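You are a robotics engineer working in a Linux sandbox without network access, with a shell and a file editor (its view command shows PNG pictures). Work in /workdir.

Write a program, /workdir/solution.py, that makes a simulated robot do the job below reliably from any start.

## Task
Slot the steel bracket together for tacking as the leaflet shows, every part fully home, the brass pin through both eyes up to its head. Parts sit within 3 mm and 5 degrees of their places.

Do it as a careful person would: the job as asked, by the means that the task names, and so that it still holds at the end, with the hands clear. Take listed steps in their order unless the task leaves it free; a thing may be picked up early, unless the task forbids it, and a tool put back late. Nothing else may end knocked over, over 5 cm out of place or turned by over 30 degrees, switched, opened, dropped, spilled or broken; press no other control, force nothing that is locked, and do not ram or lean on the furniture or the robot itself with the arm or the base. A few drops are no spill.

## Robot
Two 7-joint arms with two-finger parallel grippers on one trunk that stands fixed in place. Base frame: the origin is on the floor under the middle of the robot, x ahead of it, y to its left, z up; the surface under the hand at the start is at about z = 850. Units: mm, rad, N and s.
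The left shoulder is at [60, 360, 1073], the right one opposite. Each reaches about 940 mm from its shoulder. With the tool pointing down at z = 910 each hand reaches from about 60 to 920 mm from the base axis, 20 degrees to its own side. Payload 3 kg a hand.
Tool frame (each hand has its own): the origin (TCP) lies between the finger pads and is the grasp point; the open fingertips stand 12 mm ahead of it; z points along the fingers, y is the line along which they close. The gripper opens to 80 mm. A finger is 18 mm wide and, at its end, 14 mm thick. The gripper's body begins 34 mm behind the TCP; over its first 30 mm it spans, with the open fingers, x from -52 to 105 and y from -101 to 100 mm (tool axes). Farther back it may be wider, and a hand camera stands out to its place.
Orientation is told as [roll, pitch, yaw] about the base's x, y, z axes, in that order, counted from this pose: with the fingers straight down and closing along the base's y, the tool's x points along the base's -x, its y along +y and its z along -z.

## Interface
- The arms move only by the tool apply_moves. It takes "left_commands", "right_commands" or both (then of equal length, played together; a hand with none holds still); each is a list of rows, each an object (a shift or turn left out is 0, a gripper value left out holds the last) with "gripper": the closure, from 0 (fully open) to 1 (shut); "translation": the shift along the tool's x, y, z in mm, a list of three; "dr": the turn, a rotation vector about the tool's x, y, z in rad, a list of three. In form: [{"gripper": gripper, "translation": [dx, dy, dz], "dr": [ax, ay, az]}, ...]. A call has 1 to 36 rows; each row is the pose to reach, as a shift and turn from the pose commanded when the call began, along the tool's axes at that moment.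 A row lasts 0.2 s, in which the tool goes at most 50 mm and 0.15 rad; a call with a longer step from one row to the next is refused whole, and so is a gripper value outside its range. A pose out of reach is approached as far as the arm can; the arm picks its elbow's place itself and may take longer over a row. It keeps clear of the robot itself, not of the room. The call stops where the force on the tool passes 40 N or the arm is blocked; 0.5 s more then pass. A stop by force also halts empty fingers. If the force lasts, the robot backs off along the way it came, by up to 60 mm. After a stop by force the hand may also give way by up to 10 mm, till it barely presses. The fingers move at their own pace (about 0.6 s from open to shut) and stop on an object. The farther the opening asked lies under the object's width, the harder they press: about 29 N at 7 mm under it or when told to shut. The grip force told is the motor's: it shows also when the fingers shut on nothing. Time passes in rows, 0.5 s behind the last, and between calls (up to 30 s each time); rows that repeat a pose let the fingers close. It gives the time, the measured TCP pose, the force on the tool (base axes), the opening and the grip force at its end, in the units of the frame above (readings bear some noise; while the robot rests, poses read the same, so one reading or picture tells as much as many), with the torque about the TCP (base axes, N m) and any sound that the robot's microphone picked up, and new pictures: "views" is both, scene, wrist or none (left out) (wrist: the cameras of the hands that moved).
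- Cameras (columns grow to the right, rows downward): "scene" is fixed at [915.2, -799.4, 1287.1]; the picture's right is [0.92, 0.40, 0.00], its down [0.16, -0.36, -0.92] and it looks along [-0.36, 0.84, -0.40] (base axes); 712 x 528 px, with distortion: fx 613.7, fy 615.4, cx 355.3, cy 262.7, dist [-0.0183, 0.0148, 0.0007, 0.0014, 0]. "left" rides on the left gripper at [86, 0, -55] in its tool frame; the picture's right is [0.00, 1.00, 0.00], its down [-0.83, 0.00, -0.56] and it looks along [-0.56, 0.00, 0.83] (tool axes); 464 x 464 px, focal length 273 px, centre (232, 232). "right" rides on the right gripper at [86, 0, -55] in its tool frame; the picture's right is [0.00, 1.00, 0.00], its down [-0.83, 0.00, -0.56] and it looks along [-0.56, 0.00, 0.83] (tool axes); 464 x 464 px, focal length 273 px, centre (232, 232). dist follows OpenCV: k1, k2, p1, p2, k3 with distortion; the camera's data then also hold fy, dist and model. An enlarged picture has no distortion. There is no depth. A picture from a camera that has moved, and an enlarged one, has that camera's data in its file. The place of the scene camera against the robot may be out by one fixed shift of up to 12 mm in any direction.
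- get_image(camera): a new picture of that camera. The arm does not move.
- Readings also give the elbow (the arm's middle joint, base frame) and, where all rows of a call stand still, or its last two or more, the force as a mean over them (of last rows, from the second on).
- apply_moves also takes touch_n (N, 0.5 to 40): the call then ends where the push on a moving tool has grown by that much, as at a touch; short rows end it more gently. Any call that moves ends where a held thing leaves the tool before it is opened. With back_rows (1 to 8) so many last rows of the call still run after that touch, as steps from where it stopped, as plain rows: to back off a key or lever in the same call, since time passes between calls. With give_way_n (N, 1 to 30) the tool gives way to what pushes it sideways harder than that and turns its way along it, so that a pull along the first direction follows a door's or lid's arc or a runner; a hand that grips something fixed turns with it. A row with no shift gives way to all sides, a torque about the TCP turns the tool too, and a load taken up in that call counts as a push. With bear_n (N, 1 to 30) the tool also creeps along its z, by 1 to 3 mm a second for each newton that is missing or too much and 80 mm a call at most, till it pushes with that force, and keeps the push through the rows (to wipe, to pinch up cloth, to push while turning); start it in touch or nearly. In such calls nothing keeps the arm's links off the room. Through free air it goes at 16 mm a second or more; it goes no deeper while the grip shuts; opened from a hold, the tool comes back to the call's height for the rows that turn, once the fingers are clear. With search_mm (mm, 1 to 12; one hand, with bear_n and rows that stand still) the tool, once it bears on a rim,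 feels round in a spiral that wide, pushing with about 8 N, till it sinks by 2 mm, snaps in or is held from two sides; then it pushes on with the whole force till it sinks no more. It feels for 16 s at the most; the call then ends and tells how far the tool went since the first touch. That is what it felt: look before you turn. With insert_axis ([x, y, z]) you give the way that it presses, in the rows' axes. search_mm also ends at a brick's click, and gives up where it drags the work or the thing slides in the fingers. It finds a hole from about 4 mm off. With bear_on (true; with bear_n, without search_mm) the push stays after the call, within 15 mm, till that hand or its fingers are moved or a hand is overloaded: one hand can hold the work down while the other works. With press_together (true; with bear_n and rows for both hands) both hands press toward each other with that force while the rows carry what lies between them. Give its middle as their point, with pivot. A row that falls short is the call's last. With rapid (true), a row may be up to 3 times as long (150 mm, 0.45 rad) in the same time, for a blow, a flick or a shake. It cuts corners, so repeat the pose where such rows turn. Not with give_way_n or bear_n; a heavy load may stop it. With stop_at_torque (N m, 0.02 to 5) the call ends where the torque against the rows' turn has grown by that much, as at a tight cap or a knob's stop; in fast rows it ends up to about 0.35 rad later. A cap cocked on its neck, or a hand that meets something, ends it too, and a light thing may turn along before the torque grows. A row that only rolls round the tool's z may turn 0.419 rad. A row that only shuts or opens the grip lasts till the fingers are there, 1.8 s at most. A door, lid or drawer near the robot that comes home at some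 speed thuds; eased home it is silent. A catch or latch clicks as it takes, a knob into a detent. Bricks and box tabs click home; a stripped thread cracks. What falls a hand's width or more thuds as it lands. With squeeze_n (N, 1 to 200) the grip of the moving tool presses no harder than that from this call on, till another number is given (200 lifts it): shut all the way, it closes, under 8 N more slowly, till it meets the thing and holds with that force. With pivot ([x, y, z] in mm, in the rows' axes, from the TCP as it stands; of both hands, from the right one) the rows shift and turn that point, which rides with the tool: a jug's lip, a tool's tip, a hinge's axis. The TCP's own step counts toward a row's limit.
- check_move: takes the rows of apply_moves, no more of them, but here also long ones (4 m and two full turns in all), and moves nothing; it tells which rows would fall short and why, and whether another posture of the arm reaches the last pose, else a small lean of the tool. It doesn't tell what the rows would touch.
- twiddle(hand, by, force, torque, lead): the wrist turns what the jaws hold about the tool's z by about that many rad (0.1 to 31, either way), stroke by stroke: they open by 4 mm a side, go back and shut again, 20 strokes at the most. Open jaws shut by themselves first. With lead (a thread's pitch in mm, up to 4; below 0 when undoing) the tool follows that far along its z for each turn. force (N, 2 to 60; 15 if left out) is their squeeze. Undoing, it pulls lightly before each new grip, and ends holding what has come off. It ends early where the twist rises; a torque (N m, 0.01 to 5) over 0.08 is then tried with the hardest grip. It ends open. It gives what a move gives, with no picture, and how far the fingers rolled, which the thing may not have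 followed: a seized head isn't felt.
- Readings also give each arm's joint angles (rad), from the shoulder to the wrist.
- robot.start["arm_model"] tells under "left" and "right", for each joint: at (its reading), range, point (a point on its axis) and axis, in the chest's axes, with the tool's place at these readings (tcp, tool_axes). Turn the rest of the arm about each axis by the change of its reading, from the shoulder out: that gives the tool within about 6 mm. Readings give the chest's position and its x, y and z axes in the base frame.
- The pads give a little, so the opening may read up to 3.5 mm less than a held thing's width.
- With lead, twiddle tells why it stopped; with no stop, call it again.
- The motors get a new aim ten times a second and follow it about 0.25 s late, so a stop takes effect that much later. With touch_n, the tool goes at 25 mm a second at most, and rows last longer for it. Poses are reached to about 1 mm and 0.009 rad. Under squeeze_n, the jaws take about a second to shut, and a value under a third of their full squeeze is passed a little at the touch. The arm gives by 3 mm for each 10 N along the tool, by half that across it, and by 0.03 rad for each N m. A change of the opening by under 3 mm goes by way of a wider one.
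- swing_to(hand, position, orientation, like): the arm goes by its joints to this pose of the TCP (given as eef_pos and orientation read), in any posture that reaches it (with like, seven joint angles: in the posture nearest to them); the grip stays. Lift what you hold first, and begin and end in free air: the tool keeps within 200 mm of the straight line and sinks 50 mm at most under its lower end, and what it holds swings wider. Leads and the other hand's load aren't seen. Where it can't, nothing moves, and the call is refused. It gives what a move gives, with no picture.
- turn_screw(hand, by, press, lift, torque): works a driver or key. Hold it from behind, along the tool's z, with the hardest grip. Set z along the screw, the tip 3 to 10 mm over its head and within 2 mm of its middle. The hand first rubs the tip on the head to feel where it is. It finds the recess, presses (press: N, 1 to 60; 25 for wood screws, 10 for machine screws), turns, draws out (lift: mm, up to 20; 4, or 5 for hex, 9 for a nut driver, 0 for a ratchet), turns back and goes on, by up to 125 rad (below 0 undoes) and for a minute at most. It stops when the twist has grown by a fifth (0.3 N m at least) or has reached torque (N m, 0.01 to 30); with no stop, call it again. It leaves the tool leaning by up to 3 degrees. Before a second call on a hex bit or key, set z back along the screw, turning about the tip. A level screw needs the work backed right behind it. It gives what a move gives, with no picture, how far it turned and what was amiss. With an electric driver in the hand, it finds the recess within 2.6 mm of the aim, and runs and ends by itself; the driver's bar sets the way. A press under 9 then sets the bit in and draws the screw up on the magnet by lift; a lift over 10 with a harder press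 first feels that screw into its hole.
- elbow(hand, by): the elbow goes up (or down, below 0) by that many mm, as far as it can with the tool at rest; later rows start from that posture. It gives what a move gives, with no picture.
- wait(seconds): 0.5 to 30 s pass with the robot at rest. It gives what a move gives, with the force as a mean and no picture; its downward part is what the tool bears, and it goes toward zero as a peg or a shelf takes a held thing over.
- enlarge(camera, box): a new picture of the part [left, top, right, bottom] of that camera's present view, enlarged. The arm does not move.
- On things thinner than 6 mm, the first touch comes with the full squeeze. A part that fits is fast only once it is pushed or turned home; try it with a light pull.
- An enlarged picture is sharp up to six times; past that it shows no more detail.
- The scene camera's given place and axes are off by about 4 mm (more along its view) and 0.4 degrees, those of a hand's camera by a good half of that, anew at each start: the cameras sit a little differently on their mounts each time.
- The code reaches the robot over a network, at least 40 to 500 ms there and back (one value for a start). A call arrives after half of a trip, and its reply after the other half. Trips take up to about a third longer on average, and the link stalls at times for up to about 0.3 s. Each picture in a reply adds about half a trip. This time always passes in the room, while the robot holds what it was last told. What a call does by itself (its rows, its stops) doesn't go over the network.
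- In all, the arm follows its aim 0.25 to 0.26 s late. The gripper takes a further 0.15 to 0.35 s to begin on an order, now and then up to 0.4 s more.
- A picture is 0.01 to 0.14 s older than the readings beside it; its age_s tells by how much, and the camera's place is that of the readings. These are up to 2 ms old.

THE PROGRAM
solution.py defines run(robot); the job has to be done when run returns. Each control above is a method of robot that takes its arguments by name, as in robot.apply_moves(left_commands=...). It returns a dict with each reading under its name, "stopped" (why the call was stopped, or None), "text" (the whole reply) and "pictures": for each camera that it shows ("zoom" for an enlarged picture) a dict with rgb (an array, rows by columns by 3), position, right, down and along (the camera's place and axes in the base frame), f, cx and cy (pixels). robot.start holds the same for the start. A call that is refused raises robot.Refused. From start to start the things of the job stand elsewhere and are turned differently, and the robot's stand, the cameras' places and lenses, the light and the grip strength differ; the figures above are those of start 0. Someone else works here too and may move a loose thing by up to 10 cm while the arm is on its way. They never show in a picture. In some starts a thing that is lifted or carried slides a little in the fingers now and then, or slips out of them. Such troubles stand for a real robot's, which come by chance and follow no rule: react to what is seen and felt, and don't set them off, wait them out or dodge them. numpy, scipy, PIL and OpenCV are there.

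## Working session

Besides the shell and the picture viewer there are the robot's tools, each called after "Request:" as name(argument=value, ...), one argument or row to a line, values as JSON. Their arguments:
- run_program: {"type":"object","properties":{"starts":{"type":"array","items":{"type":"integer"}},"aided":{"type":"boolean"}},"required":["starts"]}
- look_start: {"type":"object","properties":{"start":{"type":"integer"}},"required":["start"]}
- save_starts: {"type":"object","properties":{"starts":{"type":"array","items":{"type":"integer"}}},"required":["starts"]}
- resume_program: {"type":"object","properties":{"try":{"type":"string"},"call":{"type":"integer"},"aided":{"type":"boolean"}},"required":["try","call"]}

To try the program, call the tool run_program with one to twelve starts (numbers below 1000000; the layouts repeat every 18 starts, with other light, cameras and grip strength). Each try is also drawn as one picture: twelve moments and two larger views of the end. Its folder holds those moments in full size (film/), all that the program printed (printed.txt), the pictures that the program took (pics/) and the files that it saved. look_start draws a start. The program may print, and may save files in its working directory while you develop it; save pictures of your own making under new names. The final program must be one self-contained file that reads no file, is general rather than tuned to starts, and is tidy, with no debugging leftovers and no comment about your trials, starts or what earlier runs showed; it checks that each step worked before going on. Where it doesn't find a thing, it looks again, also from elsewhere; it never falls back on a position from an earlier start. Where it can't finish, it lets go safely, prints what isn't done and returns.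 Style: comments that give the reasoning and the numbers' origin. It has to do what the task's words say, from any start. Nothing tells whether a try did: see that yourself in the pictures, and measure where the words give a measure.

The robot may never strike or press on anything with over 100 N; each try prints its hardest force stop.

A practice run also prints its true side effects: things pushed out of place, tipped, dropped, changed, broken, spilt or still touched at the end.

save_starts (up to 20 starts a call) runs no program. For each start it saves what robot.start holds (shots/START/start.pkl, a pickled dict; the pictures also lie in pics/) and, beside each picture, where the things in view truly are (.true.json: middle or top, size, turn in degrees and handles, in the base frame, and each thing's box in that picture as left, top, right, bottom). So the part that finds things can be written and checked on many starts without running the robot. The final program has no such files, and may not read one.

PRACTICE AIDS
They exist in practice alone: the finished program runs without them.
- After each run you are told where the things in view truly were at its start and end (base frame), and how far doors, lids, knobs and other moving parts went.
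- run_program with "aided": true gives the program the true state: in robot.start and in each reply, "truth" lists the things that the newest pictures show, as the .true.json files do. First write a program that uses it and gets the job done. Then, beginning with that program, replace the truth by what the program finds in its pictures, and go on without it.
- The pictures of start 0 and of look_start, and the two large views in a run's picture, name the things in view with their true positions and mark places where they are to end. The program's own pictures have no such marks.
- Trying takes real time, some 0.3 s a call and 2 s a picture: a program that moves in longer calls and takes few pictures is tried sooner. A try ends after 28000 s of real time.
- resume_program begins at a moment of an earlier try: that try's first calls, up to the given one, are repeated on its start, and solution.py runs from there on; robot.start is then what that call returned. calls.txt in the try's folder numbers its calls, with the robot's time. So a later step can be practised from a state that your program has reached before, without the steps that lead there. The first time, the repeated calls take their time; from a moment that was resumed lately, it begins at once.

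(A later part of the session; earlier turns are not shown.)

Request:
run_program(
  starts=[19,20,31,32,38,39,45,48,51,52],
  aided=true,
)

```text
start 19: the program ran to its end; ended at 144 s after 75 calls; force stops 0; side effects: none; picture: runs/018_start19/film.png
truly, at the start (base frame, mm): slotted foot plate middle [752.0, -189.0, 854.0], turned -141.0 degrees; long web middle [470.0, -39.0, 894.0], turned -45.0 degrees; toe gusset middle [559.0, -128.0, 888.0], turned -45.0 degrees; eye lug middle [622.0, -64.0, 888.0], turned -45.0 degrees; bolt boss middle [696.0, -93.0, 861.0], turned 76.0 degrees; long web middle [502.0, -7.0, 894.0], turned -45.0 degrees; toe gusset middle [591.0, -96.0, 888.0], turned -45.0 degrees; eye lug middle [654.0, -32.0, 888.0], turned -45.0 degrees; bolt boss middle [793.0, -64.0, 861.0], turned 19.0 degrees; cross rib middle [534.0, 25.0, 887.0], turned -45.0 degrees; cross rib middle [566.0, 57.0, 887.0], turned -45.0 degrees; cross rib middle [598.0, 88.0, 887.0], turned -45.0 degrees; slotted deck middle [647.0, 138.0, 876.0], turned -45.0 degrees; brass lining pin middle [759.0, 85.0, 872.0], turned 45.0 degrees; plate rack board middle [605.0, 32.0, 862.0], turned -45.0 degrees; clamp screw middle [902.0, -371.0, 948.0], turned to -240.0 degrees (shut -1440.0, open 1440.0)
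truly, at the end (base frame, mm): slotted foot plate middle [752.0, -189.0, 854.0], turned -141.0 degrees; long web middle [442.0, -72.0, 861.0], turned -46.0 degrees; toe gusset middle [481.0, -211.0, 864.0], turned 136.0 degrees; eye lug middle [624.0, -62.0, 888.0], turned -45.0 degrees; bolt boss middle [696.0, -93.0, 861.0], turned 76.0 degrees; long web middle [502.0, -7.0, 894.0], turned -45.0 degrees; toe gusset middle [605.0, -82.0, 886.0], turned -45.0 degrees; eye lug middle [654.0, -32.0, 888.0], turned -45.0 degrees; bolt boss middle [793.0, -64.0, 861.0], turned 19.0 degrees; cross rib middle [534.0, 25.0, 887.0], turned -45.0 degrees; cross rib middle [566.0, 57.0, 887.0], turned -45.0 degrees; cross rib middle [598.0, 88.0, 887.0], turned -45.0 degrees; slotted deck middle [647.0, 138.0, 876.0], turned -45.0 degrees; brass lining pin middle [758.0, 85.0, 872.0], turned 45.0 degrees; plate rack board middle [605.0, 32.0, 862.0], turned -45.0 degrees
truly, parts that move: clamp screw turns from -1440 (shut) to 1440 (open) degrees: -240 at the start, -240 to -240 on the way, -240 at the end; clamp pad slides from -7 (shut) to 7 (open) mm: -1.2 at the start, -1.2 to -1.2 on the way, -1.2 at the end
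rack web d=[  5. -45.] h11 yaw-2 t104; slide gusset 3 [  2.5   1.1 -12.7] t0; table gusset d=[55.  1.] h14 yaw181 t135; rack gusset d=[-4. 23.] h36 yaw0 t66

start 20: the program ran to its end; ended at 222 s after 132 calls; force stops 0; side effects: none; picture: runs/018_start20/film.png
truly, at the start (base frame, mm): slotted foot plate middle [727.0, -231.0, 854.0], turned 89.0 degrees; long web middle [505.0, -4.0, 894.0], turned -45.0 degrees; toe gusset middle [594.0, -93.0, 888.0], turned -45.0 degrees; eye lug middle [657.0, -29.0, 888.0], turned -45.0 degrees; bolt boss middle [687.0, -106.0, 861.0], turned 23.0 degrees; long web middle [537.0, 28.0, 894.0], turned -45.0 degrees; toe gusset middle [626.0, -61.0, 888.0], turned -45.0 degrees; eye lug middle [689.0, 3.0, 888.0], turned -45.0 degrees; bolt boss middle [732.0, -182.0, 869.0], turned -35.0 degrees; cross rib middle [569.0, 60.0, 887.0], turned -45.0 degrees; cross rib middle [601.0, 92.0, 887.0], turned -45.0 degrees; cross rib middle [633.0, 123.0, 887.0], turned -45.0 degrees; slotted deck middle [682.0, 173.0, 876.0], turned -45.0 degrees; brass lining pin middle [794.0, 120.0, 872.0], turned 45.0 degrees; plate rack board middle [640.0, 67.0, 862.0], turned -45.0 degrees
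truly, at the end (base frame, mm): slotted foot plate middle [727.0, -231.0, 854.0], turned 89.0 degrees; long web middle [426.0, -94.0, 882.0], turned -46.0 degrees; toe gusset middle [593.0, -92.0, 888.0], turned -44.0 degrees; eye lug middle [657.0, -29.0, 888.0], turned -45.0 degrees; bolt boss middle [687.0, -106.0, 861.0], turned 23.0 degrees; long web middle [523.0, -124.0, 853.0], turned -62.0 degrees; toe gusset middle [626.0, -61.0, 888.0], turned -45.0 degrees; eye lug middle [689.0, 3.0, 888.0], turned -45.0 degrees; bolt boss middle [732.0, -182.0, 869.0], turned -35.0 degrees; cross rib middle [567.0, 62.0, 887.0], turned -45.0 degrees; cross rib middle [600.0, 92.0, 887.0], turned -45.0 degrees; cross rib middle [633.0, 123.0, 887.0], turned -45.0 degrees; slotted deck middle [682.0, 173.0, 876.0], turned -45.0 degrees; brass lining pin middle [793.0, 119.0, 872.0], turned 45.0 degrees; plate rack board middle [640.0, 67.0, 862.0], turned -45.0 degrees
truly, parts that move: clamp screw turns from -1440 (shut) to 1440 (open) degrees: -240 at the start, -240 to -240 on the way, -240 at the end; clamp pad slides from -7 (shut) to 7 (open) mm: -1.2 at the start, -1.2 to -1.2 on the way, -1.2 at the end
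slide web 1 [-2.3 -1.   0.1] t0; slide web 2 [-4.3 -0.7  0.1] t0; slide web 3 [-3.4 -0.4 -0.1] t0; table web d=[ 4. -1.] h32 yaw0 t0; slide web 1 [-2.2 -1.  -0.1] t1; slide web 2 [-3.1 -0.9  1. ] t1; slide web 3 [-4.  -0.7  0. ] t0; table web d=[20. 41.] h3 yaw-17 t90; REAL@lift1 z973 stopped in row 8  rib d=[-1.  2.] h37 yaw0 t0; rack rib d=[-1. -2.] h37 yaw0 t0; rack gusset d=[-7. -1.] h38 yaw1 t0

start 31: the program ran to its end; ended at 76 s after 36 calls; force stops 0; side effects: none; picture: runs/018_start31/film.png
truly, at the start (base frame, mm): slotted foot plate middle [865.0, -82.0, 854.0], turned -129.0 degrees; long web middle [502.0, -8.0, 894.0], turned -43.0 degrees; toe gusset middle [595.0, -94.0, 888.0], turned -43.0 degrees; eye lug middle [655.0, -27.0, 888.0], turned -43.0 degrees; bolt boss middle [694.0, -165.0, 861.0], turned 62.0 degrees; long web middle [533.0, 25.0, 894.0], turned -43.0 degrees; toe gusset middle [625.0, -61.0, 888.0], turned -43.0 degrees; eye lug middle [686.0, 6.0, 888.0], turned -43.0 degrees; bolt boss middle [881.0, 29.0, 869.0], turned 109.0 degrees; cross rib middle [563.0, 58.0, 887.0], turned -43.0 degrees; cross rib middle [594.0, 91.0, 887.0], turned -43.0 degrees; cross rib middle [624.0, 124.0, 887.0], turned -43.0 degrees; slotted deck middle [672.0, 175.0, 876.0], turned -43.0 degrees; brass lining pin middle [786.0, 127.0, 872.0], turned 47.0 degrees; plate rack board middle [634.0, 68.0, 862.0], turned -43.0 degrees; clamp screw middle [937.0, -336.0, 948.0], turned to -240.0 degrees (shut -1440.0, open 1440.0)
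truly, at the end (base frame, mm): slotted foot plate middle [865.0, -82.0, 854.0], turned -129.0 degrees; long web middle [500.0, -7.0, 894.0], turned -43.0 degrees; toe gusset middle [567.0, -123.0, 860.0], turned -52.0 degrees; eye lug middle [655.0, -27.0, 888.0], turned -43.0 degrees; bolt boss middle [694.0, -165.0, 861.0], turned 62.0 degrees; long web middle [533.0, 25.0, 894.0], turned -43.0 degrees; toe gusset middle [625.0, -61.0, 888.0], turned -43.0 degrees; eye lug middle [686.0, 6.0, 888.0], turned -43.0 degrees; bolt boss middle [881.0, 29.0, 869.0], turned 109.0 degrees; cross rib middle [563.0, 58.0, 887.0], turned -43.0 degrees; cross rib middle [594.0, 91.0, 887.0], turned -43.0 degrees; cross rib middle [624.0, 124.0, 887.0], turned -43.0 degrees; slotted deck middle [672.0, 175.0, 876.0], turned -43.0 degrees; brass lining pin middle [786.0, 127.0, 872.0], turned 47.0 degrees; plate rack board middle [634.0, 68.0, 862.0], turned -43.0 degrees
truly, parts that move: clamp screw turns from -1440 (shut) to 1440 (open) degrees: -240 at the start, -240 to -240 on the way, -240 at the end; clamp arm slides from -20 (shut) to 60 (open) mm: 0.5 at the start, 0.5 to 0.5 on the way, 0.5 at the end; clamp pad slides from -7 (shut) to 7 (open) mm: -1.2 at the start, -1.2 to -1.2 on the way, -1.2 at the end
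rack web d=[-2. -0.] h44 yaw0 t0; rack gusset d=[ -7. -42.] h10 yaw-9 t108

start 32: the program ran to its end; ended at 159 s after 85 calls; force stops 0; side effects: none; picture: runs/018_start32/film.png
truly, at the start (base frame, mm): slotted foot plate middle [739.0, -78.0, 854.0], turned -141.0 degrees; long web middle [433.0, 9.0, 894.0], turned -45.0 degrees; toe gusset middle [522.0, -79.0, 888.0], turned -45.0 degrees; eye lug middle [585.0, -15.0, 888.0], turned -45.0 degrees; bolt boss middle [719.0, -245.0, 861.0], turned 81.0 degrees; long web middle [465.0, 41.0, 894.0], turned -45.0 degrees; toe gusset middle [554.0, -47.0, 888.0], turned -45.0 degrees; eye lug middle [617.0, 17.0, 888.0], turned -45.0 degrees; bolt boss middle [698.0, -172.0, 869.0], turned -78.0 degrees; cross rib middle [496.0, 73.0, 887.0], turned -45.0 degrees; cross rib middle [528.0, 105.0, 887.0], turned -45.0 degrees; cross rib middle [560.0, 137.0, 887.0], turned -45.0 degrees; slotted deck middle [609.0, 187.0, 876.0], turned -45.0 degrees; brass lining pin middle [721.0, 134.0, 872.0], turned 45.0 degrees; plate rack board middle [567.0, 81.0, 862.0], turned -45.0 degrees; bracket leaflet middle [905.0, 156.0, 983.0], turned -45.0 degrees
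truly, at the end (base frame, mm): slotted foot plate middle [739.0, -78.0, 854.0], turned -141.0 degrees; long web middle [430.0, 13.0, 894.0], turned -45.0 degrees; toe gusset middle [400.0, -119.0, 876.0], turned -45.0 degrees; eye lug middle [597.0, -26.0, 888.0], turned -45.0 degrees; bolt boss middle [719.0, -245.0, 861.0], turned 81.0 degrees; long web middle [465.0, 41.0, 894.0], turned -45.0 degrees; toe gusset middle [539.0, -32.0, 882.0], turned -45.0 degrees; eye lug middle [617.0, 17.0, 888.0], turned -45.0 degrees; bolt boss middle [698.0, -172.0, 869.0], turned -78.0 degrees; cross rib middle [496.0, 73.0, 887.0], turned -45.0 degrees; cross rib middle [528.0, 105.0, 887.0], turned -45.0 degrees; cross rib middle [560.0, 137.0, 887.0], turned -45.0 degrees; slotted deck middle [609.0, 187.0, 876.0], turned -45.0 degrees; brass lining pin middle [721.0, 134.0, 872.0], turned 45.0 degrees; plate rack board middle [567.0, 81.0, 862.0], turned -45.0 degrees
truly, parts that move: clamp screw turns from -1440 (shut) to 1440 (open) degrees: -240 at the start, -240 to -240 on the way, -240 at the end; clamp pad slides from -7 (shut) to 7 (open) mm: -1.2 at the start, -1.2 to -1.2 on the way, -1.2 at the end; clamp arm slides from -20 (shut) to 60 (open) mm: 0.5 at the start, 0.5 to 0.5 on the way, 0.5 at the end
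rack web d=[-4.  3.] h44 yaw0 t0; slide gusset 2 [-1.5  1.9 -0.7] t0; table gusset d=[-5.  2.] h26 yaw0 t0; REAL@lift0 z972 stopped in row 8  gusset d=[-28.   2.] h32 yaw-1 t90; rack lug d=[16.  1.] h38 yaw0 t33

start 38: the program ran to its end; ended at 157 s after 75 calls; force stops 0; side effects: none; picture: runs/018_start38/film.png
truly, at the start (base frame, mm): slotted foot plate middle [727.0, -230.0, 854.0], turned 89.0 degrees; long web middle [505.0, -4.0, 894.0], turned -45.0 degrees; toe gusset middle [594.0, -93.0, 888.0], turned -45.0 degrees; eye lug middle [657.0, -28.0, 888.0], turned -45.0 degrees; bolt boss middle [687.0, -106.0, 861.0], turned 23.0 degrees; long web middle [537.0, 28.0, 894.0], turned -45.0 degrees; toe gusset middle [626.0, -61.0, 888.0], turned -45.0 degrees; eye lug middle [689.0, 3.0, 888.0], turned -45.0 degrees; bolt boss middle [732.0, -182.0, 869.0], turned -35.0 degrees; cross rib middle [569.0, 60.0, 887.0], turned -45.0 degrees; cross rib middle [601.0, 92.0, 887.0], turned -45.0 degrees; cross rib middle [633.0, 124.0, 887.0], turned -45.0 degrees; slotted deck middle [682.0, 173.0, 876.0], turned -45.0 degrees; brass lining pin middle [794.0, 120.0, 872.0], turned 45.0 degrees; plate rack board middle [640.0, 67.0, 862.0], turned -45.0 degrees; clamp screw middle [937.0, -336.0, 948.0], turned to -240.0 degrees (shut -1440.0, open 1440.0)
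truly, at the end (base frame, mm): slotted foot plate middle [727.0, -230.0, 854.0], turned 89.0 degrees; long web middle [475.0, -33.0, 861.0], turned -45.0 degrees; toe gusset middle [473.0, -134.0, 876.0], turned -45.0 degrees; eye lug middle [659.0, -27.0, 888.0], turned -45.0 degrees; bolt boss middle [687.0, -106.0, 861.0], turned 23.0 degrees; long web middle [537.0, 28.0, 894.0], turned -45.0 degrees; toe gusset middle [641.0, -48.0, 886.0], turned -45.0 degrees; eye lug middle [689.0, 3.0, 888.0], turned -45.0 degrees; bolt boss middle [732.0, -182.0, 869.0], turned -35.0 degrees; cross rib middle [569.0, 60.0, 887.0], turned -45.0 degrees; cross rib middle [601.0, 92.0, 887.0], turned -45.0 degrees; cross rib middle [633.0, 124.0, 887.0], turned -45.0 degrees; slotted deck middle [682.0, 173.0, 876.0], turned -45.0 degrees; brass lining pin middle [794.0, 120.0, 872.0], turned 43.0 degrees; plate rack board middle [640.0, 67.0, 862.0], turned -45.0 degrees; clamp screw middle [937.0, -336.0, 948.0], turned to -240.0 degrees (shut -1440.0, open 1440.0)
truly, parts that move: clamp screw turns from -1440 (shut) to 1440 (open) degrees: -240 at the start, -240 to -240 on the way, -240 at the end; clamp pad slides from -7 (shut) to 7 (open) mm: -1.2 at the start, -1.2 to -1.2 on the way, -1.2 at the end
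rack web d=[  1. -44.] h11 yaw0 t104; slide gusset 1 [-1.4  0.6 20.6] t0; slide gusset 2 [-0.3  1.3 -2.5] t0; table gusset d=[-5. -0.] h26 yaw0 t0; rack gusset d=[-4. 23.] h36 yaw0 t66

start 39: the program ran to its end; ended at 461 s after 280 calls; force stops 0; side effects: none; picture: runs/018_start39/film.png
truly, at the start (base frame, mm): slotted foot plate middle [613.0, -326.0, 854.0], turned -132.0 degrees; long web middle [391.0, -118.0, 894.0], turned -44.0 degrees; toe gusset middle [482.0, -206.0, 888.0], turned -44.0 degrees; eye lug middle [544.0, -140.0, 888.0], turned -44.0 degrees; bolt boss middle [683.0, -264.0, 869.0], turned -160.0 degrees; long web middle [423.0, -86.0, 894.0], turned -44.0 degrees; toe gusset middle [513.0, -173.0, 888.0], turned -44.0 degrees; eye lug middle [575.0, -108.0, 888.0], turned -44.0 degrees; bolt boss middle [708.0, -115.0, 861.0], turned -64.0 degrees; cross rib middle [454.0, -53.0, 887.0], turned -44.0 degrees; cross rib middle [485.0, -21.0, 887.0], turned -44.0 degrees; cross rib middle [517.0, 11.0, 887.0], turned -44.0 degrees; slotted deck middle [565.0, 62.0, 876.0], turned -44.0 degrees; brass lining pin middle [678.0, 11.0, 872.0], turned 46.0 degrees; plate rack board middle [525.0, -45.0, 862.0], turned -44.0 degrees; clamp screw middle [831.0, -442.0, 948.0], turned to -240.0 degrees (shut -1440.0, open 1440.0)
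truly, at the end (base frame, mm): slotted foot plate middle [613.0, -326.0, 854.0], turned -132.0 degrees; long web middle [313.0, -205.0, 882.0], turned -45.0 degrees; toe gusset middle [299.0, -316.0, 876.0], turned -45.0 degrees; eye lug middle [422.0, -399.0, 853.0], turned -46.0 degrees; bolt boss middle [683.0, -264.0, 869.0], turned -160.0 degrees; long web middle [369.0, -353.0, 853.0], turned 45.0 degrees; toe gusset middle [347.0, -364.0, 882.0], turned -44.0 degrees; eye lug middle [558.0, -126.0, 878.0], turned -44.0 degrees; bolt boss middle [708.0, -115.0, 861.0], turned -64.0 degrees; cross rib middle [398.0, -319.0, 859.0], turned -46.0 degrees; cross rib middle [470.0, -51.0, 876.0], turned -44.0 degrees; cross rib middle [516.0, 11.0, 887.0], turned -44.0 degrees; slotted deck middle [565.0, 62.0, 876.0], turned -44.0 degrees; brass lining pin middle [678.0, 10.0, 872.0], turned 46.0 degrees; plate rack board middle [525.0, -45.0, 862.0], turned -44.0 degrees; bracket leaflet middle [870.0, 49.0, 983.0], turned -45.0 degrees
truly, parts that move: clamp screw turns from -1440 (shut) to 1440 (open) degrees: -240 at the start, -240 to -240 on the way, -240 at the end; clamp pad slides from -7 (shut) to 7 (open) mm: -1.2 at the start, -1.2 to -1.2 on the way, -1.2 at the end
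slide web 3 [-2.1 -1.6  0.8] t0; table web d=[ 1. -2.] h32 yaw0 t0; table web d=[-70.  -2.] h32 yaw-1 t0; slide rib 1 [ -0.   -1.6 -14.1] t0; slide rib 2 [  0.1  -0.9 -13.7] t0; slide rib 3 [-1.2 -1.8 -1.3] t0; table rib d=[  1. -25.] h9 yaw-2 t90; REAL@out0 z970 stopped in row 7  rib d=[-99.  97.] h26 yaw0 t63; rack rib d=[ 1. -2.] h37 yaw0 t0; slide gusset 1 [-2.6 -0.9  0.5] t0; table gusset d=[-4. -1.] h26 yaw-1 t0; table gusset d=[-5. -1.] h32 yaw0 t0; slide lug 3 [-2.3 -1.  -0.1] t1; table lug d=[ 2. 26.] h3 yaw-2 t90; rack lug d=[  2. -27.] h28 yaw0 t90

start 45: the program ran to its end; ended at 446 s after 270 calls; force stops 0; side effects: none; picture: runs/018_start45/film.png
truly, at the start (base frame, mm): slotted foot plate middle [800.0, -143.0, 854.0], turned -9.0 degrees; long web middle [449.0, -46.0, 894.0], turned -44.0 degrees; toe gusset middle [540.0, -133.0, 888.0], turned -44.0 degrees; eye lug middle [602.0, -68.0, 888.0], turned -44.0 degrees; bolt boss middle [744.0, -233.0, 862.0], turned -7.0 degrees; long web middle [481.0, -13.0, 894.0], turned -44.0 degrees; toe gusset middle [571.0, -101.0, 888.0], turned -44.0 degrees; eye lug middle [633.0, -36.0, 888.0], turned -44.0 degrees; bolt boss middle [816.0, -89.0, 869.0], turned 86.0 degrees; cross rib middle [512.0, 19.0, 887.0], turned -44.0 degrees; cross rib middle [543.0, 51.0, 887.0], turned -44.0 degrees; cross rib middle [575.0, 84.0, 887.0], turned -44.0 degrees; slotted deck middle [623.0, 134.0, 876.0], turned -44.0 degrees; brass lining pin middle [736.0, 83.0, 872.0], turned 46.0 degrees; plate rack board middle [583.0, 27.0, 862.0], turned -44.0 degrees
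truly, at the end (base frame, mm): slotted foot plate middle [800.0, -143.0, 854.0], turned -9.0 degrees; long web middle [341.0, -143.0, 853.0], turned -52.0 degrees; toe gusset middle [398.0, -333.0, 864.0], turned 135.0 degrees; eye lug middle [604.0, -67.0, 888.0], turned -44.0 degrees; bolt boss middle [744.0, -233.0, 862.0], turned -7.0 degrees; long web middle [363.0, -169.0, 859.0], turned -88.0 degrees; toe gusset middle [404.0, -290.0, 876.0], turned -44.0 degrees; eye lug middle [634.0, -35.0, 888.0], turned -44.0 degrees; bolt boss middle [816.0, -89.0, 869.0], turned 86.0 degrees; cross rib middle [448.0, -241.0, 853.0], turned -56.0 degrees; cross rib middle [494.0, -255.0, 858.0], turned -74.0 degrees; cross rib middle [558.0, 67.0, 878.0], turned -44.0 degrees; slotted deck middle [623.0, 135.0, 876.0], turned -44.0 degrees; brass lining pin middle [736.0, 84.0, 872.0], turned 45.0 degrees; plate rack board middle [583.0, 28.0, 862.0], turned -44.0 degrees; bracket leaflet middle [942.0, 76.0, 983.0], turned -44.0 degrees
truly, parts that move: clamp screw turns from -1440 (shut) to 1440 (open) degrees: -240 at the start, -240 to -240 on the way, -240 at the end; clamp arm slides from -20 (shut) to 60 (open) mm: 0.5 at the start, 0.5 to 0.5 on the way, 0.5 at the end; clamp pad slides from -7 (shut) to 7 (open) mm: -1.2 at the start, -1.2 to -1.2 on the way, -1.2 at the end
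slide web 3 [  3.   -1.1 -12.5] t0; table web d=[-4. -1.] h32 yaw0 t0; table web d=[-53. -38.] h9 yaw-44 t90; table rib d=[-2. -3.] h25 yaw0 t0; slide rib 1 [ -1.8  -0.9 -12.2] t0; slide rib 2 [ -3.2  -1.7 -13.2] t0; slide rib 3 [-3.9 -0.6 -0.2] t0; table rib d=[-37.  -9.] h8 yaw-30 t83; rack rib d=[ -1. -26.] h28 yaw0 t90; slide gusset 1 [ -1.6  -1.1 -12.9] t0; slide gusset 3 [ 2.3 -0.9  0.4] t0; table gusset d=[ 87. -37.] h14 yaw179 t135; slide gusset 1 [ -1.8  -1.1 -13.3] t0; slide gusset 2 [ -2.1  -1.3 -13.6] t0; table gusset d=[-8. -1.] h26 yaw0 t0; rack lug d=[0. 1.] h38 yaw0 t4

start 48: the program ran to its end; ended at 290 s after 160 calls; force stops 0; side effects: none; picture: runs/018_start48/film.png
truly, at the start (base frame, mm): slotted foot plate middle [709.0, -337.0, 854.0], turned -154.0 degrees; long web middle [438.0, -127.0, 894.0], turned -46.0 degrees; toe gusset middle [526.0, -218.0, 888.0], turned -46.0 degrees; eye lug middle [590.0, -155.0, 888.0], turned -46.0 degrees; bolt boss middle [721.0, -66.0, 873.0], turned 58.0 degrees; long web middle [471.0, -96.0, 894.0], turned -46.0 degrees; toe gusset middle [558.0, -187.0, 888.0], turned -46.0 degrees; eye lug middle [622.0, -124.0, 888.0], turned -46.0 degrees; bolt boss middle [775.0, -262.0, 869.0], turned 111.0 degrees; cross rib middle [503.0, -65.0, 887.0], turned -46.0 degrees; cross rib middle [536.0, -34.0, 887.0], turned -46.0 degrees; cross rib middle [568.0, -2.0, 887.0], turned -46.0 degrees; slotted deck middle [618.0, 46.0, 876.0], turned -46.0 degrees; brass lining pin middle [729.0, -8.0, 872.0], turned 44.0 degrees; plate rack board middle [574.0, -59.0, 862.0], turned -46.0 degrees; bracket leaflet middle [905.0, 14.0, 983.0], turned -45.0 degrees
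truly, at the end (base frame, mm): slotted foot plate middle [709.0, -337.0, 854.0], turned -154.0 degrees; long web middle [359.0, -210.0, 882.0], turned -46.0 degrees; toe gusset middle [527.0, -219.0, 888.0], turned -46.0 degrees; eye lug middle [590.0, -155.0, 888.0], turned -46.0 degrees; bolt boss middle [721.0, -66.0, 873.0], turned 58.0 degrees; long web middle [395.0, -350.0, 853.0], turned 41.0 degrees; toe gusset middle [558.0, -187.0, 888.0], turned -46.0 degrees; eye lug middle [622.0, -124.0, 888.0], turned -46.0 degrees; bolt boss middle [775.0, -262.0, 869.0], turned 111.0 degrees; cross rib middle [440.0, -349.0, 859.0], turned -64.0 degrees; cross rib middle [535.0, -35.0, 887.0], turned -46.0 degrees; cross rib middle [554.0, -16.0, 884.0], turned -46.0 degrees; slotted deck middle [618.0, 46.0, 876.0], turned -46.0 degrees; brass lining pin middle [729.0, -9.0, 872.0], turned 44.0 degrees; plate rack board middle [574.0, -59.0, 862.0], turned -46.0 degrees
truly, parts that move: clamp screw turns from -1440 (shut) to 1440 (open) degrees: -240 at the start, -240 to -240 on the way, -240 at the end; clamp arm slides from -20 (shut) to 60 (open) mm: 0.5 at the start, 0.5 to 0.5 on the way, 0.5 at the end; clamp pad slides from -7 (shut) to 7 (open) mm: -1.2 at the start, -1.2 to -1.2 on the way, -1.2 at the end
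table web d=[2. 1.] h32 yaw0 t0; table web d=[62. -1.] h60 yaw-10 t90; slide rib 2 [-3.5  1.1 -0.7] t0; REAL@out3 z973 None rib d=[ 18. -38.] h9 yaw-18 t90; REAL@lift0 z967 stopped in row 7  rib d=[1. 1.] h37 yaw0 t0; rack rib d=[  1. -20.] h34 yaw0 t69; rack gusset d=[-4.  0.] h38 yaw0 t0

start 51: the program ran to its end; ended at 196 s after 114 calls; force stops 0; side effects: none; picture: runs/018_start51/film.png
truly, at the start (base frame, mm): slotted foot plate middle [817.0, -142.0, 854.0], turned -36.0 degrees; long web middle [400.0, -39.0, 894.0], turned -45.0 degrees; toe gusset middle [489.0, -128.0, 888.0], turned -45.0 degrees; eye lug middle [552.0, -64.0, 888.0], turned -45.0 degrees; bolt boss middle [585.0, -221.0, 861.0], turned -132.0 degrees; long web middle [431.0, -7.0, 894.0], turned -45.0 degrees; toe gusset middle [520.0, -96.0, 888.0], turned -45.0 degrees; eye lug middle [583.0, -32.0, 888.0], turned -45.0 degrees; bolt boss middle [759.0, 11.0, 861.0], turned -80.0 degrees; cross rib middle [463.0, 25.0, 887.0], turned -45.0 degrees; cross rib middle [495.0, 57.0, 887.0], turned -45.0 degrees; cross rib middle [527.0, 88.0, 887.0], turned -45.0 degrees; slotted deck middle [576.0, 138.0, 876.0], turned -45.0 degrees; brass lining pin middle [688.0, 85.0, 872.0], turned 45.0 degrees; bracket leaflet middle [886.0, 118.0, 983.0], turned -38.0 degrees; plate rack board middle [534.0, 32.0, 862.0], turned -45.0 degrees
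truly, at the end (base frame, mm): slotted foot plate middle [817.0, -142.0, 854.0], turned -36.0 degrees; long web middle [303.0, -143.0, 853.0], turned -45.0 degrees; toe gusset middle [415.0, -215.0, 876.0], turned -45.0 degrees; eye lug middle [552.0, -64.0, 888.0], turned -45.0 degrees; bolt boss middle [585.0, -221.0, 861.0], turned -132.0 degrees; long web middle [430.0, -6.0, 894.0], turned -45.0 degrees; toe gusset middle [522.0, -97.0, 888.0], turned -45.0 degrees; eye lug middle [583.0, -32.0, 888.0], turned -45.0 degrees; bolt boss middle [759.0, 11.0, 861.0], turned -80.0 degrees; cross rib middle [463.0, 25.0, 887.0], turned -45.0 degrees; cross rib middle [495.0, 57.0, 887.0], turned -45.0 degrees; cross rib middle [527.0, 88.0, 887.0], turned -45.0 degrees; slotted deck middle [576.0, 138.0, 876.0], turned -45.0 degrees; brass lining pin middle [688.0, 85.0, 872.0], turned 45.0 degrees; plate rack board middle [534.0, 32.0, 862.0], turned -45.0 degrees; clamp screw middle [831.0, -371.0, 948.0], turned to -240.0 degrees (shut -1440.0, open 1440.0)
truly, parts that move: clamp screw turns from -1440 (shut) to 1440 (open) degrees: -240 at the start, -240 to -240 on the way, -240 at the end; clamp arm slides from -20 (shut) to 60 (open) mm: 0.5 at the start, 0.5 to 0.5 on the way, 0.5 at the end; clamp pad slides from -7 (shut) to 7 (open) mm: -1.2 at the start, -1.2 to -1.2 on the way, -1.2 at the end
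table web d=[  2. -29.] h3 yaw0 t90; rack web d=[-4.  1.] h44 yaw0 t0; slide gusset 2 [2.2 1.3 0. ] t0; slide gusset 3 [1.9 1.3 0.7] t0; table gusset d=[-7.  1.] h26 yaw0 t0; rack gusset d=[-5.  2.] h38 yaw0 t0

start 52: the program ran to its end; ended at 161 s after 75 calls; force stops 0; side effects: none; picture: runs/018_start52/film.png
truly, at the start (base frame, mm): slotted foot plate middle [721.0, -233.0, 854.0], turned -94.0 degrees; long web middle [435.0, -74.0, 894.0], turned -45.0 degrees; toe gusset middle [524.0, -163.0, 888.0], turned -45.0 degrees; eye lug middle [587.0, -99.0, 888.0], turned -45.0 degrees; bolt boss middle [370.0, -88.0, 862.0], turned -45.0 degrees; long web middle [467.0, -42.0, 894.0], turned -45.0 degrees; toe gusset middle [556.0, -132.0, 888.0], turned -45.0 degrees; eye lug middle [619.0, -67.0, 888.0], turned -45.0 degrees; bolt boss middle [698.0, -176.0, 869.0], turned 111.0 degrees; cross rib middle [499.0, -11.0, 887.0], turned -45.0 degrees; cross rib middle [530.0, 21.0, 887.0], turned -45.0 degrees; cross rib middle [562.0, 53.0, 887.0], turned -45.0 degrees; slotted deck middle [612.0, 103.0, 876.0], turned -45.0 degrees; brass lining pin middle [724.0, 50.0, 872.0], turned 45.0 degrees; plate rack board middle [569.0, -4.0, 862.0], turned -45.0 degrees; bracket leaflet middle [905.0, 85.0, 983.0], turned -45.0 degrees
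truly, at the end (base frame, mm): slotted foot plate middle [721.0, -233.0, 854.0], turned -94.0 degrees; long web middle [360.0, -158.0, 882.0], turned -45.0 degrees; toe gusset middle [522.0, -161.0, 888.0], turned -45.0 degrees; eye lug middle [587.0, -99.0, 888.0], turned -45.0 degrees; bolt boss middle [370.0, -88.0, 862.0], turned -45.0 degrees; long web middle [464.0, -40.0, 894.0], turned -45.0 degrees; toe gusset middle [556.0, -132.0, 888.0], turned -45.0 degrees; eye lug middle [619.0, -67.0, 888.0], turned -45.0 degrees; bolt boss middle [698.0, -176.0, 869.0], turned 111.0 degrees; cross rib middle [499.0, -11.0, 887.0], turned -45.0 degrees; cross rib middle [530.0, 21.0, 887.0], turned -45.0 degrees; cross rib middle [562.0, 53.0, 887.0], turned -45.0 degrees; slotted deck middle [612.0, 103.0, 876.0], turned -45.0 degrees; brass lining pin middle [723.0, 49.0, 872.0], turned 45.0 degrees; plate rack board middle [569.0, -4.0, 862.0], turned -45.0 degrees
truly, parts that move: clamp screw turns from -1440 (shut) to 1440 (open) degrees: -240 at the start, -240 to -240 on the way, -240 at the end; clamp pad slides from -7 (shut) to 7 (open) mm: -1.2 at the start, -1.2 to -1.2 on the way, -1.2 at the end
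slide web 1 [ -0.1   1.1 -13.5] t0; table web d=[1. 1.] h32 yaw0 t0; rack web d=[-4.  1.] h44 yaw0 t0; rack gusset d=[-9. -0.] h38 yaw0 t0
```

```bash
cd /workdir; ls; ls dev; wc -l dev/p*.py; cat dev/mk.sh dev/all.sh dev/aid.py
```

```text
__pycache__
dev
lst.py
pics
runs
shots
solution.py
start0
a1.py
a10.py
a11.py
a12.py
a2.py
a3.py
a4.py
a5.py
a6.py
a7.py
a8.py
a9.py
aid.py
all.sh
b1.py
b10.py
b11.py
b2.py
b3.py
b4.py
b5.py
b6.py
b7.py
b8.py
b9.py
base0.py
c1.py
c2.py
c3.py
c4.py
c5.py
c6.py
c7.py
c8.py
c9.py
dbg.py
e1.py
e2.py
e3.py
e4.py
e5.py
e6.py
e7.py
e8.py
ed.py
f1.py
f2.py
f3.py
fit0.py
fit6.pkl
found.pkl
m2.py
m3.py
m4.py
m5.py
m6.pkl
mk.sh
mock.py
mont.py
p1_geom.py
p2_models.py
p3_vision.py
p4_find.py
p5_arm.py
p6_plan.py
p7_bench.py
p8_job.py
rec.py
surv.pkl
x1.py
x2.py
  195 dev/p1_geom.py
  132 dev/p2_models.py
  242 dev/p3_vision.py
  124 dev/p4_find.py
  222 dev/p5_arm.py
  192 dev/p6_plan.py
  348 dev/p7_bench.py
  427 dev/p8_job.py
 1882 total
cd /workdir/dev; cat p[0-9]_*.py rec.py "$@" > ../solution.py; python3 -m py_compile ../solution.py
export OMP_NUM_THREADS=1 OPENBLAS_NUM_THREADS=1; cd /workdir/dev
(timeout 560 python3 mock.py "range(0,18,2)" > /tmp/m0.txt 2>&1 &  timeout 560 python3 mock.py "range(1,18,2)" > /tmp/m1.txt 2>&1; wait); sort -n /tmp/m0.txt /tmp/m1.txt | cut -c1-200 | head -40
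# ---- development only
_sweep=Job.sweep
def sweep(self,r):
    TAG[0]='survey'; p=_sweep(self,r); TAG[0]=''; return p
Job.sweep=sweep
def run(robot):
    import traceback,time
    t0=time.time(); job=Job(Proxy(robot)); JOB[:]=[job]
    try: job.assemble()
    except Exception as e:
        note('FAILED',traceback.format_exc()[-700:]); print('FAILED',len(job.seated()),repr(e))
    else: print('done')
    try:
        tr=robot.get_image(camera='scene').get('truth'); tr=tr['things'] if isinstance(tr,dict) else tr
        if tr: print('tilts',[(t['name'].split()[-1],t['tilt']) for t in tr if 0<t.get('tilt',0)<89])
    except Exception as e: print(e)
    print([n for n in NOTES if 'SETBACK' in n or 'DROPPED' in n or 'survey:' in n])
    save_log(); print('real',round(time.time()-t0),'cpu',round(time.process_time()))
```

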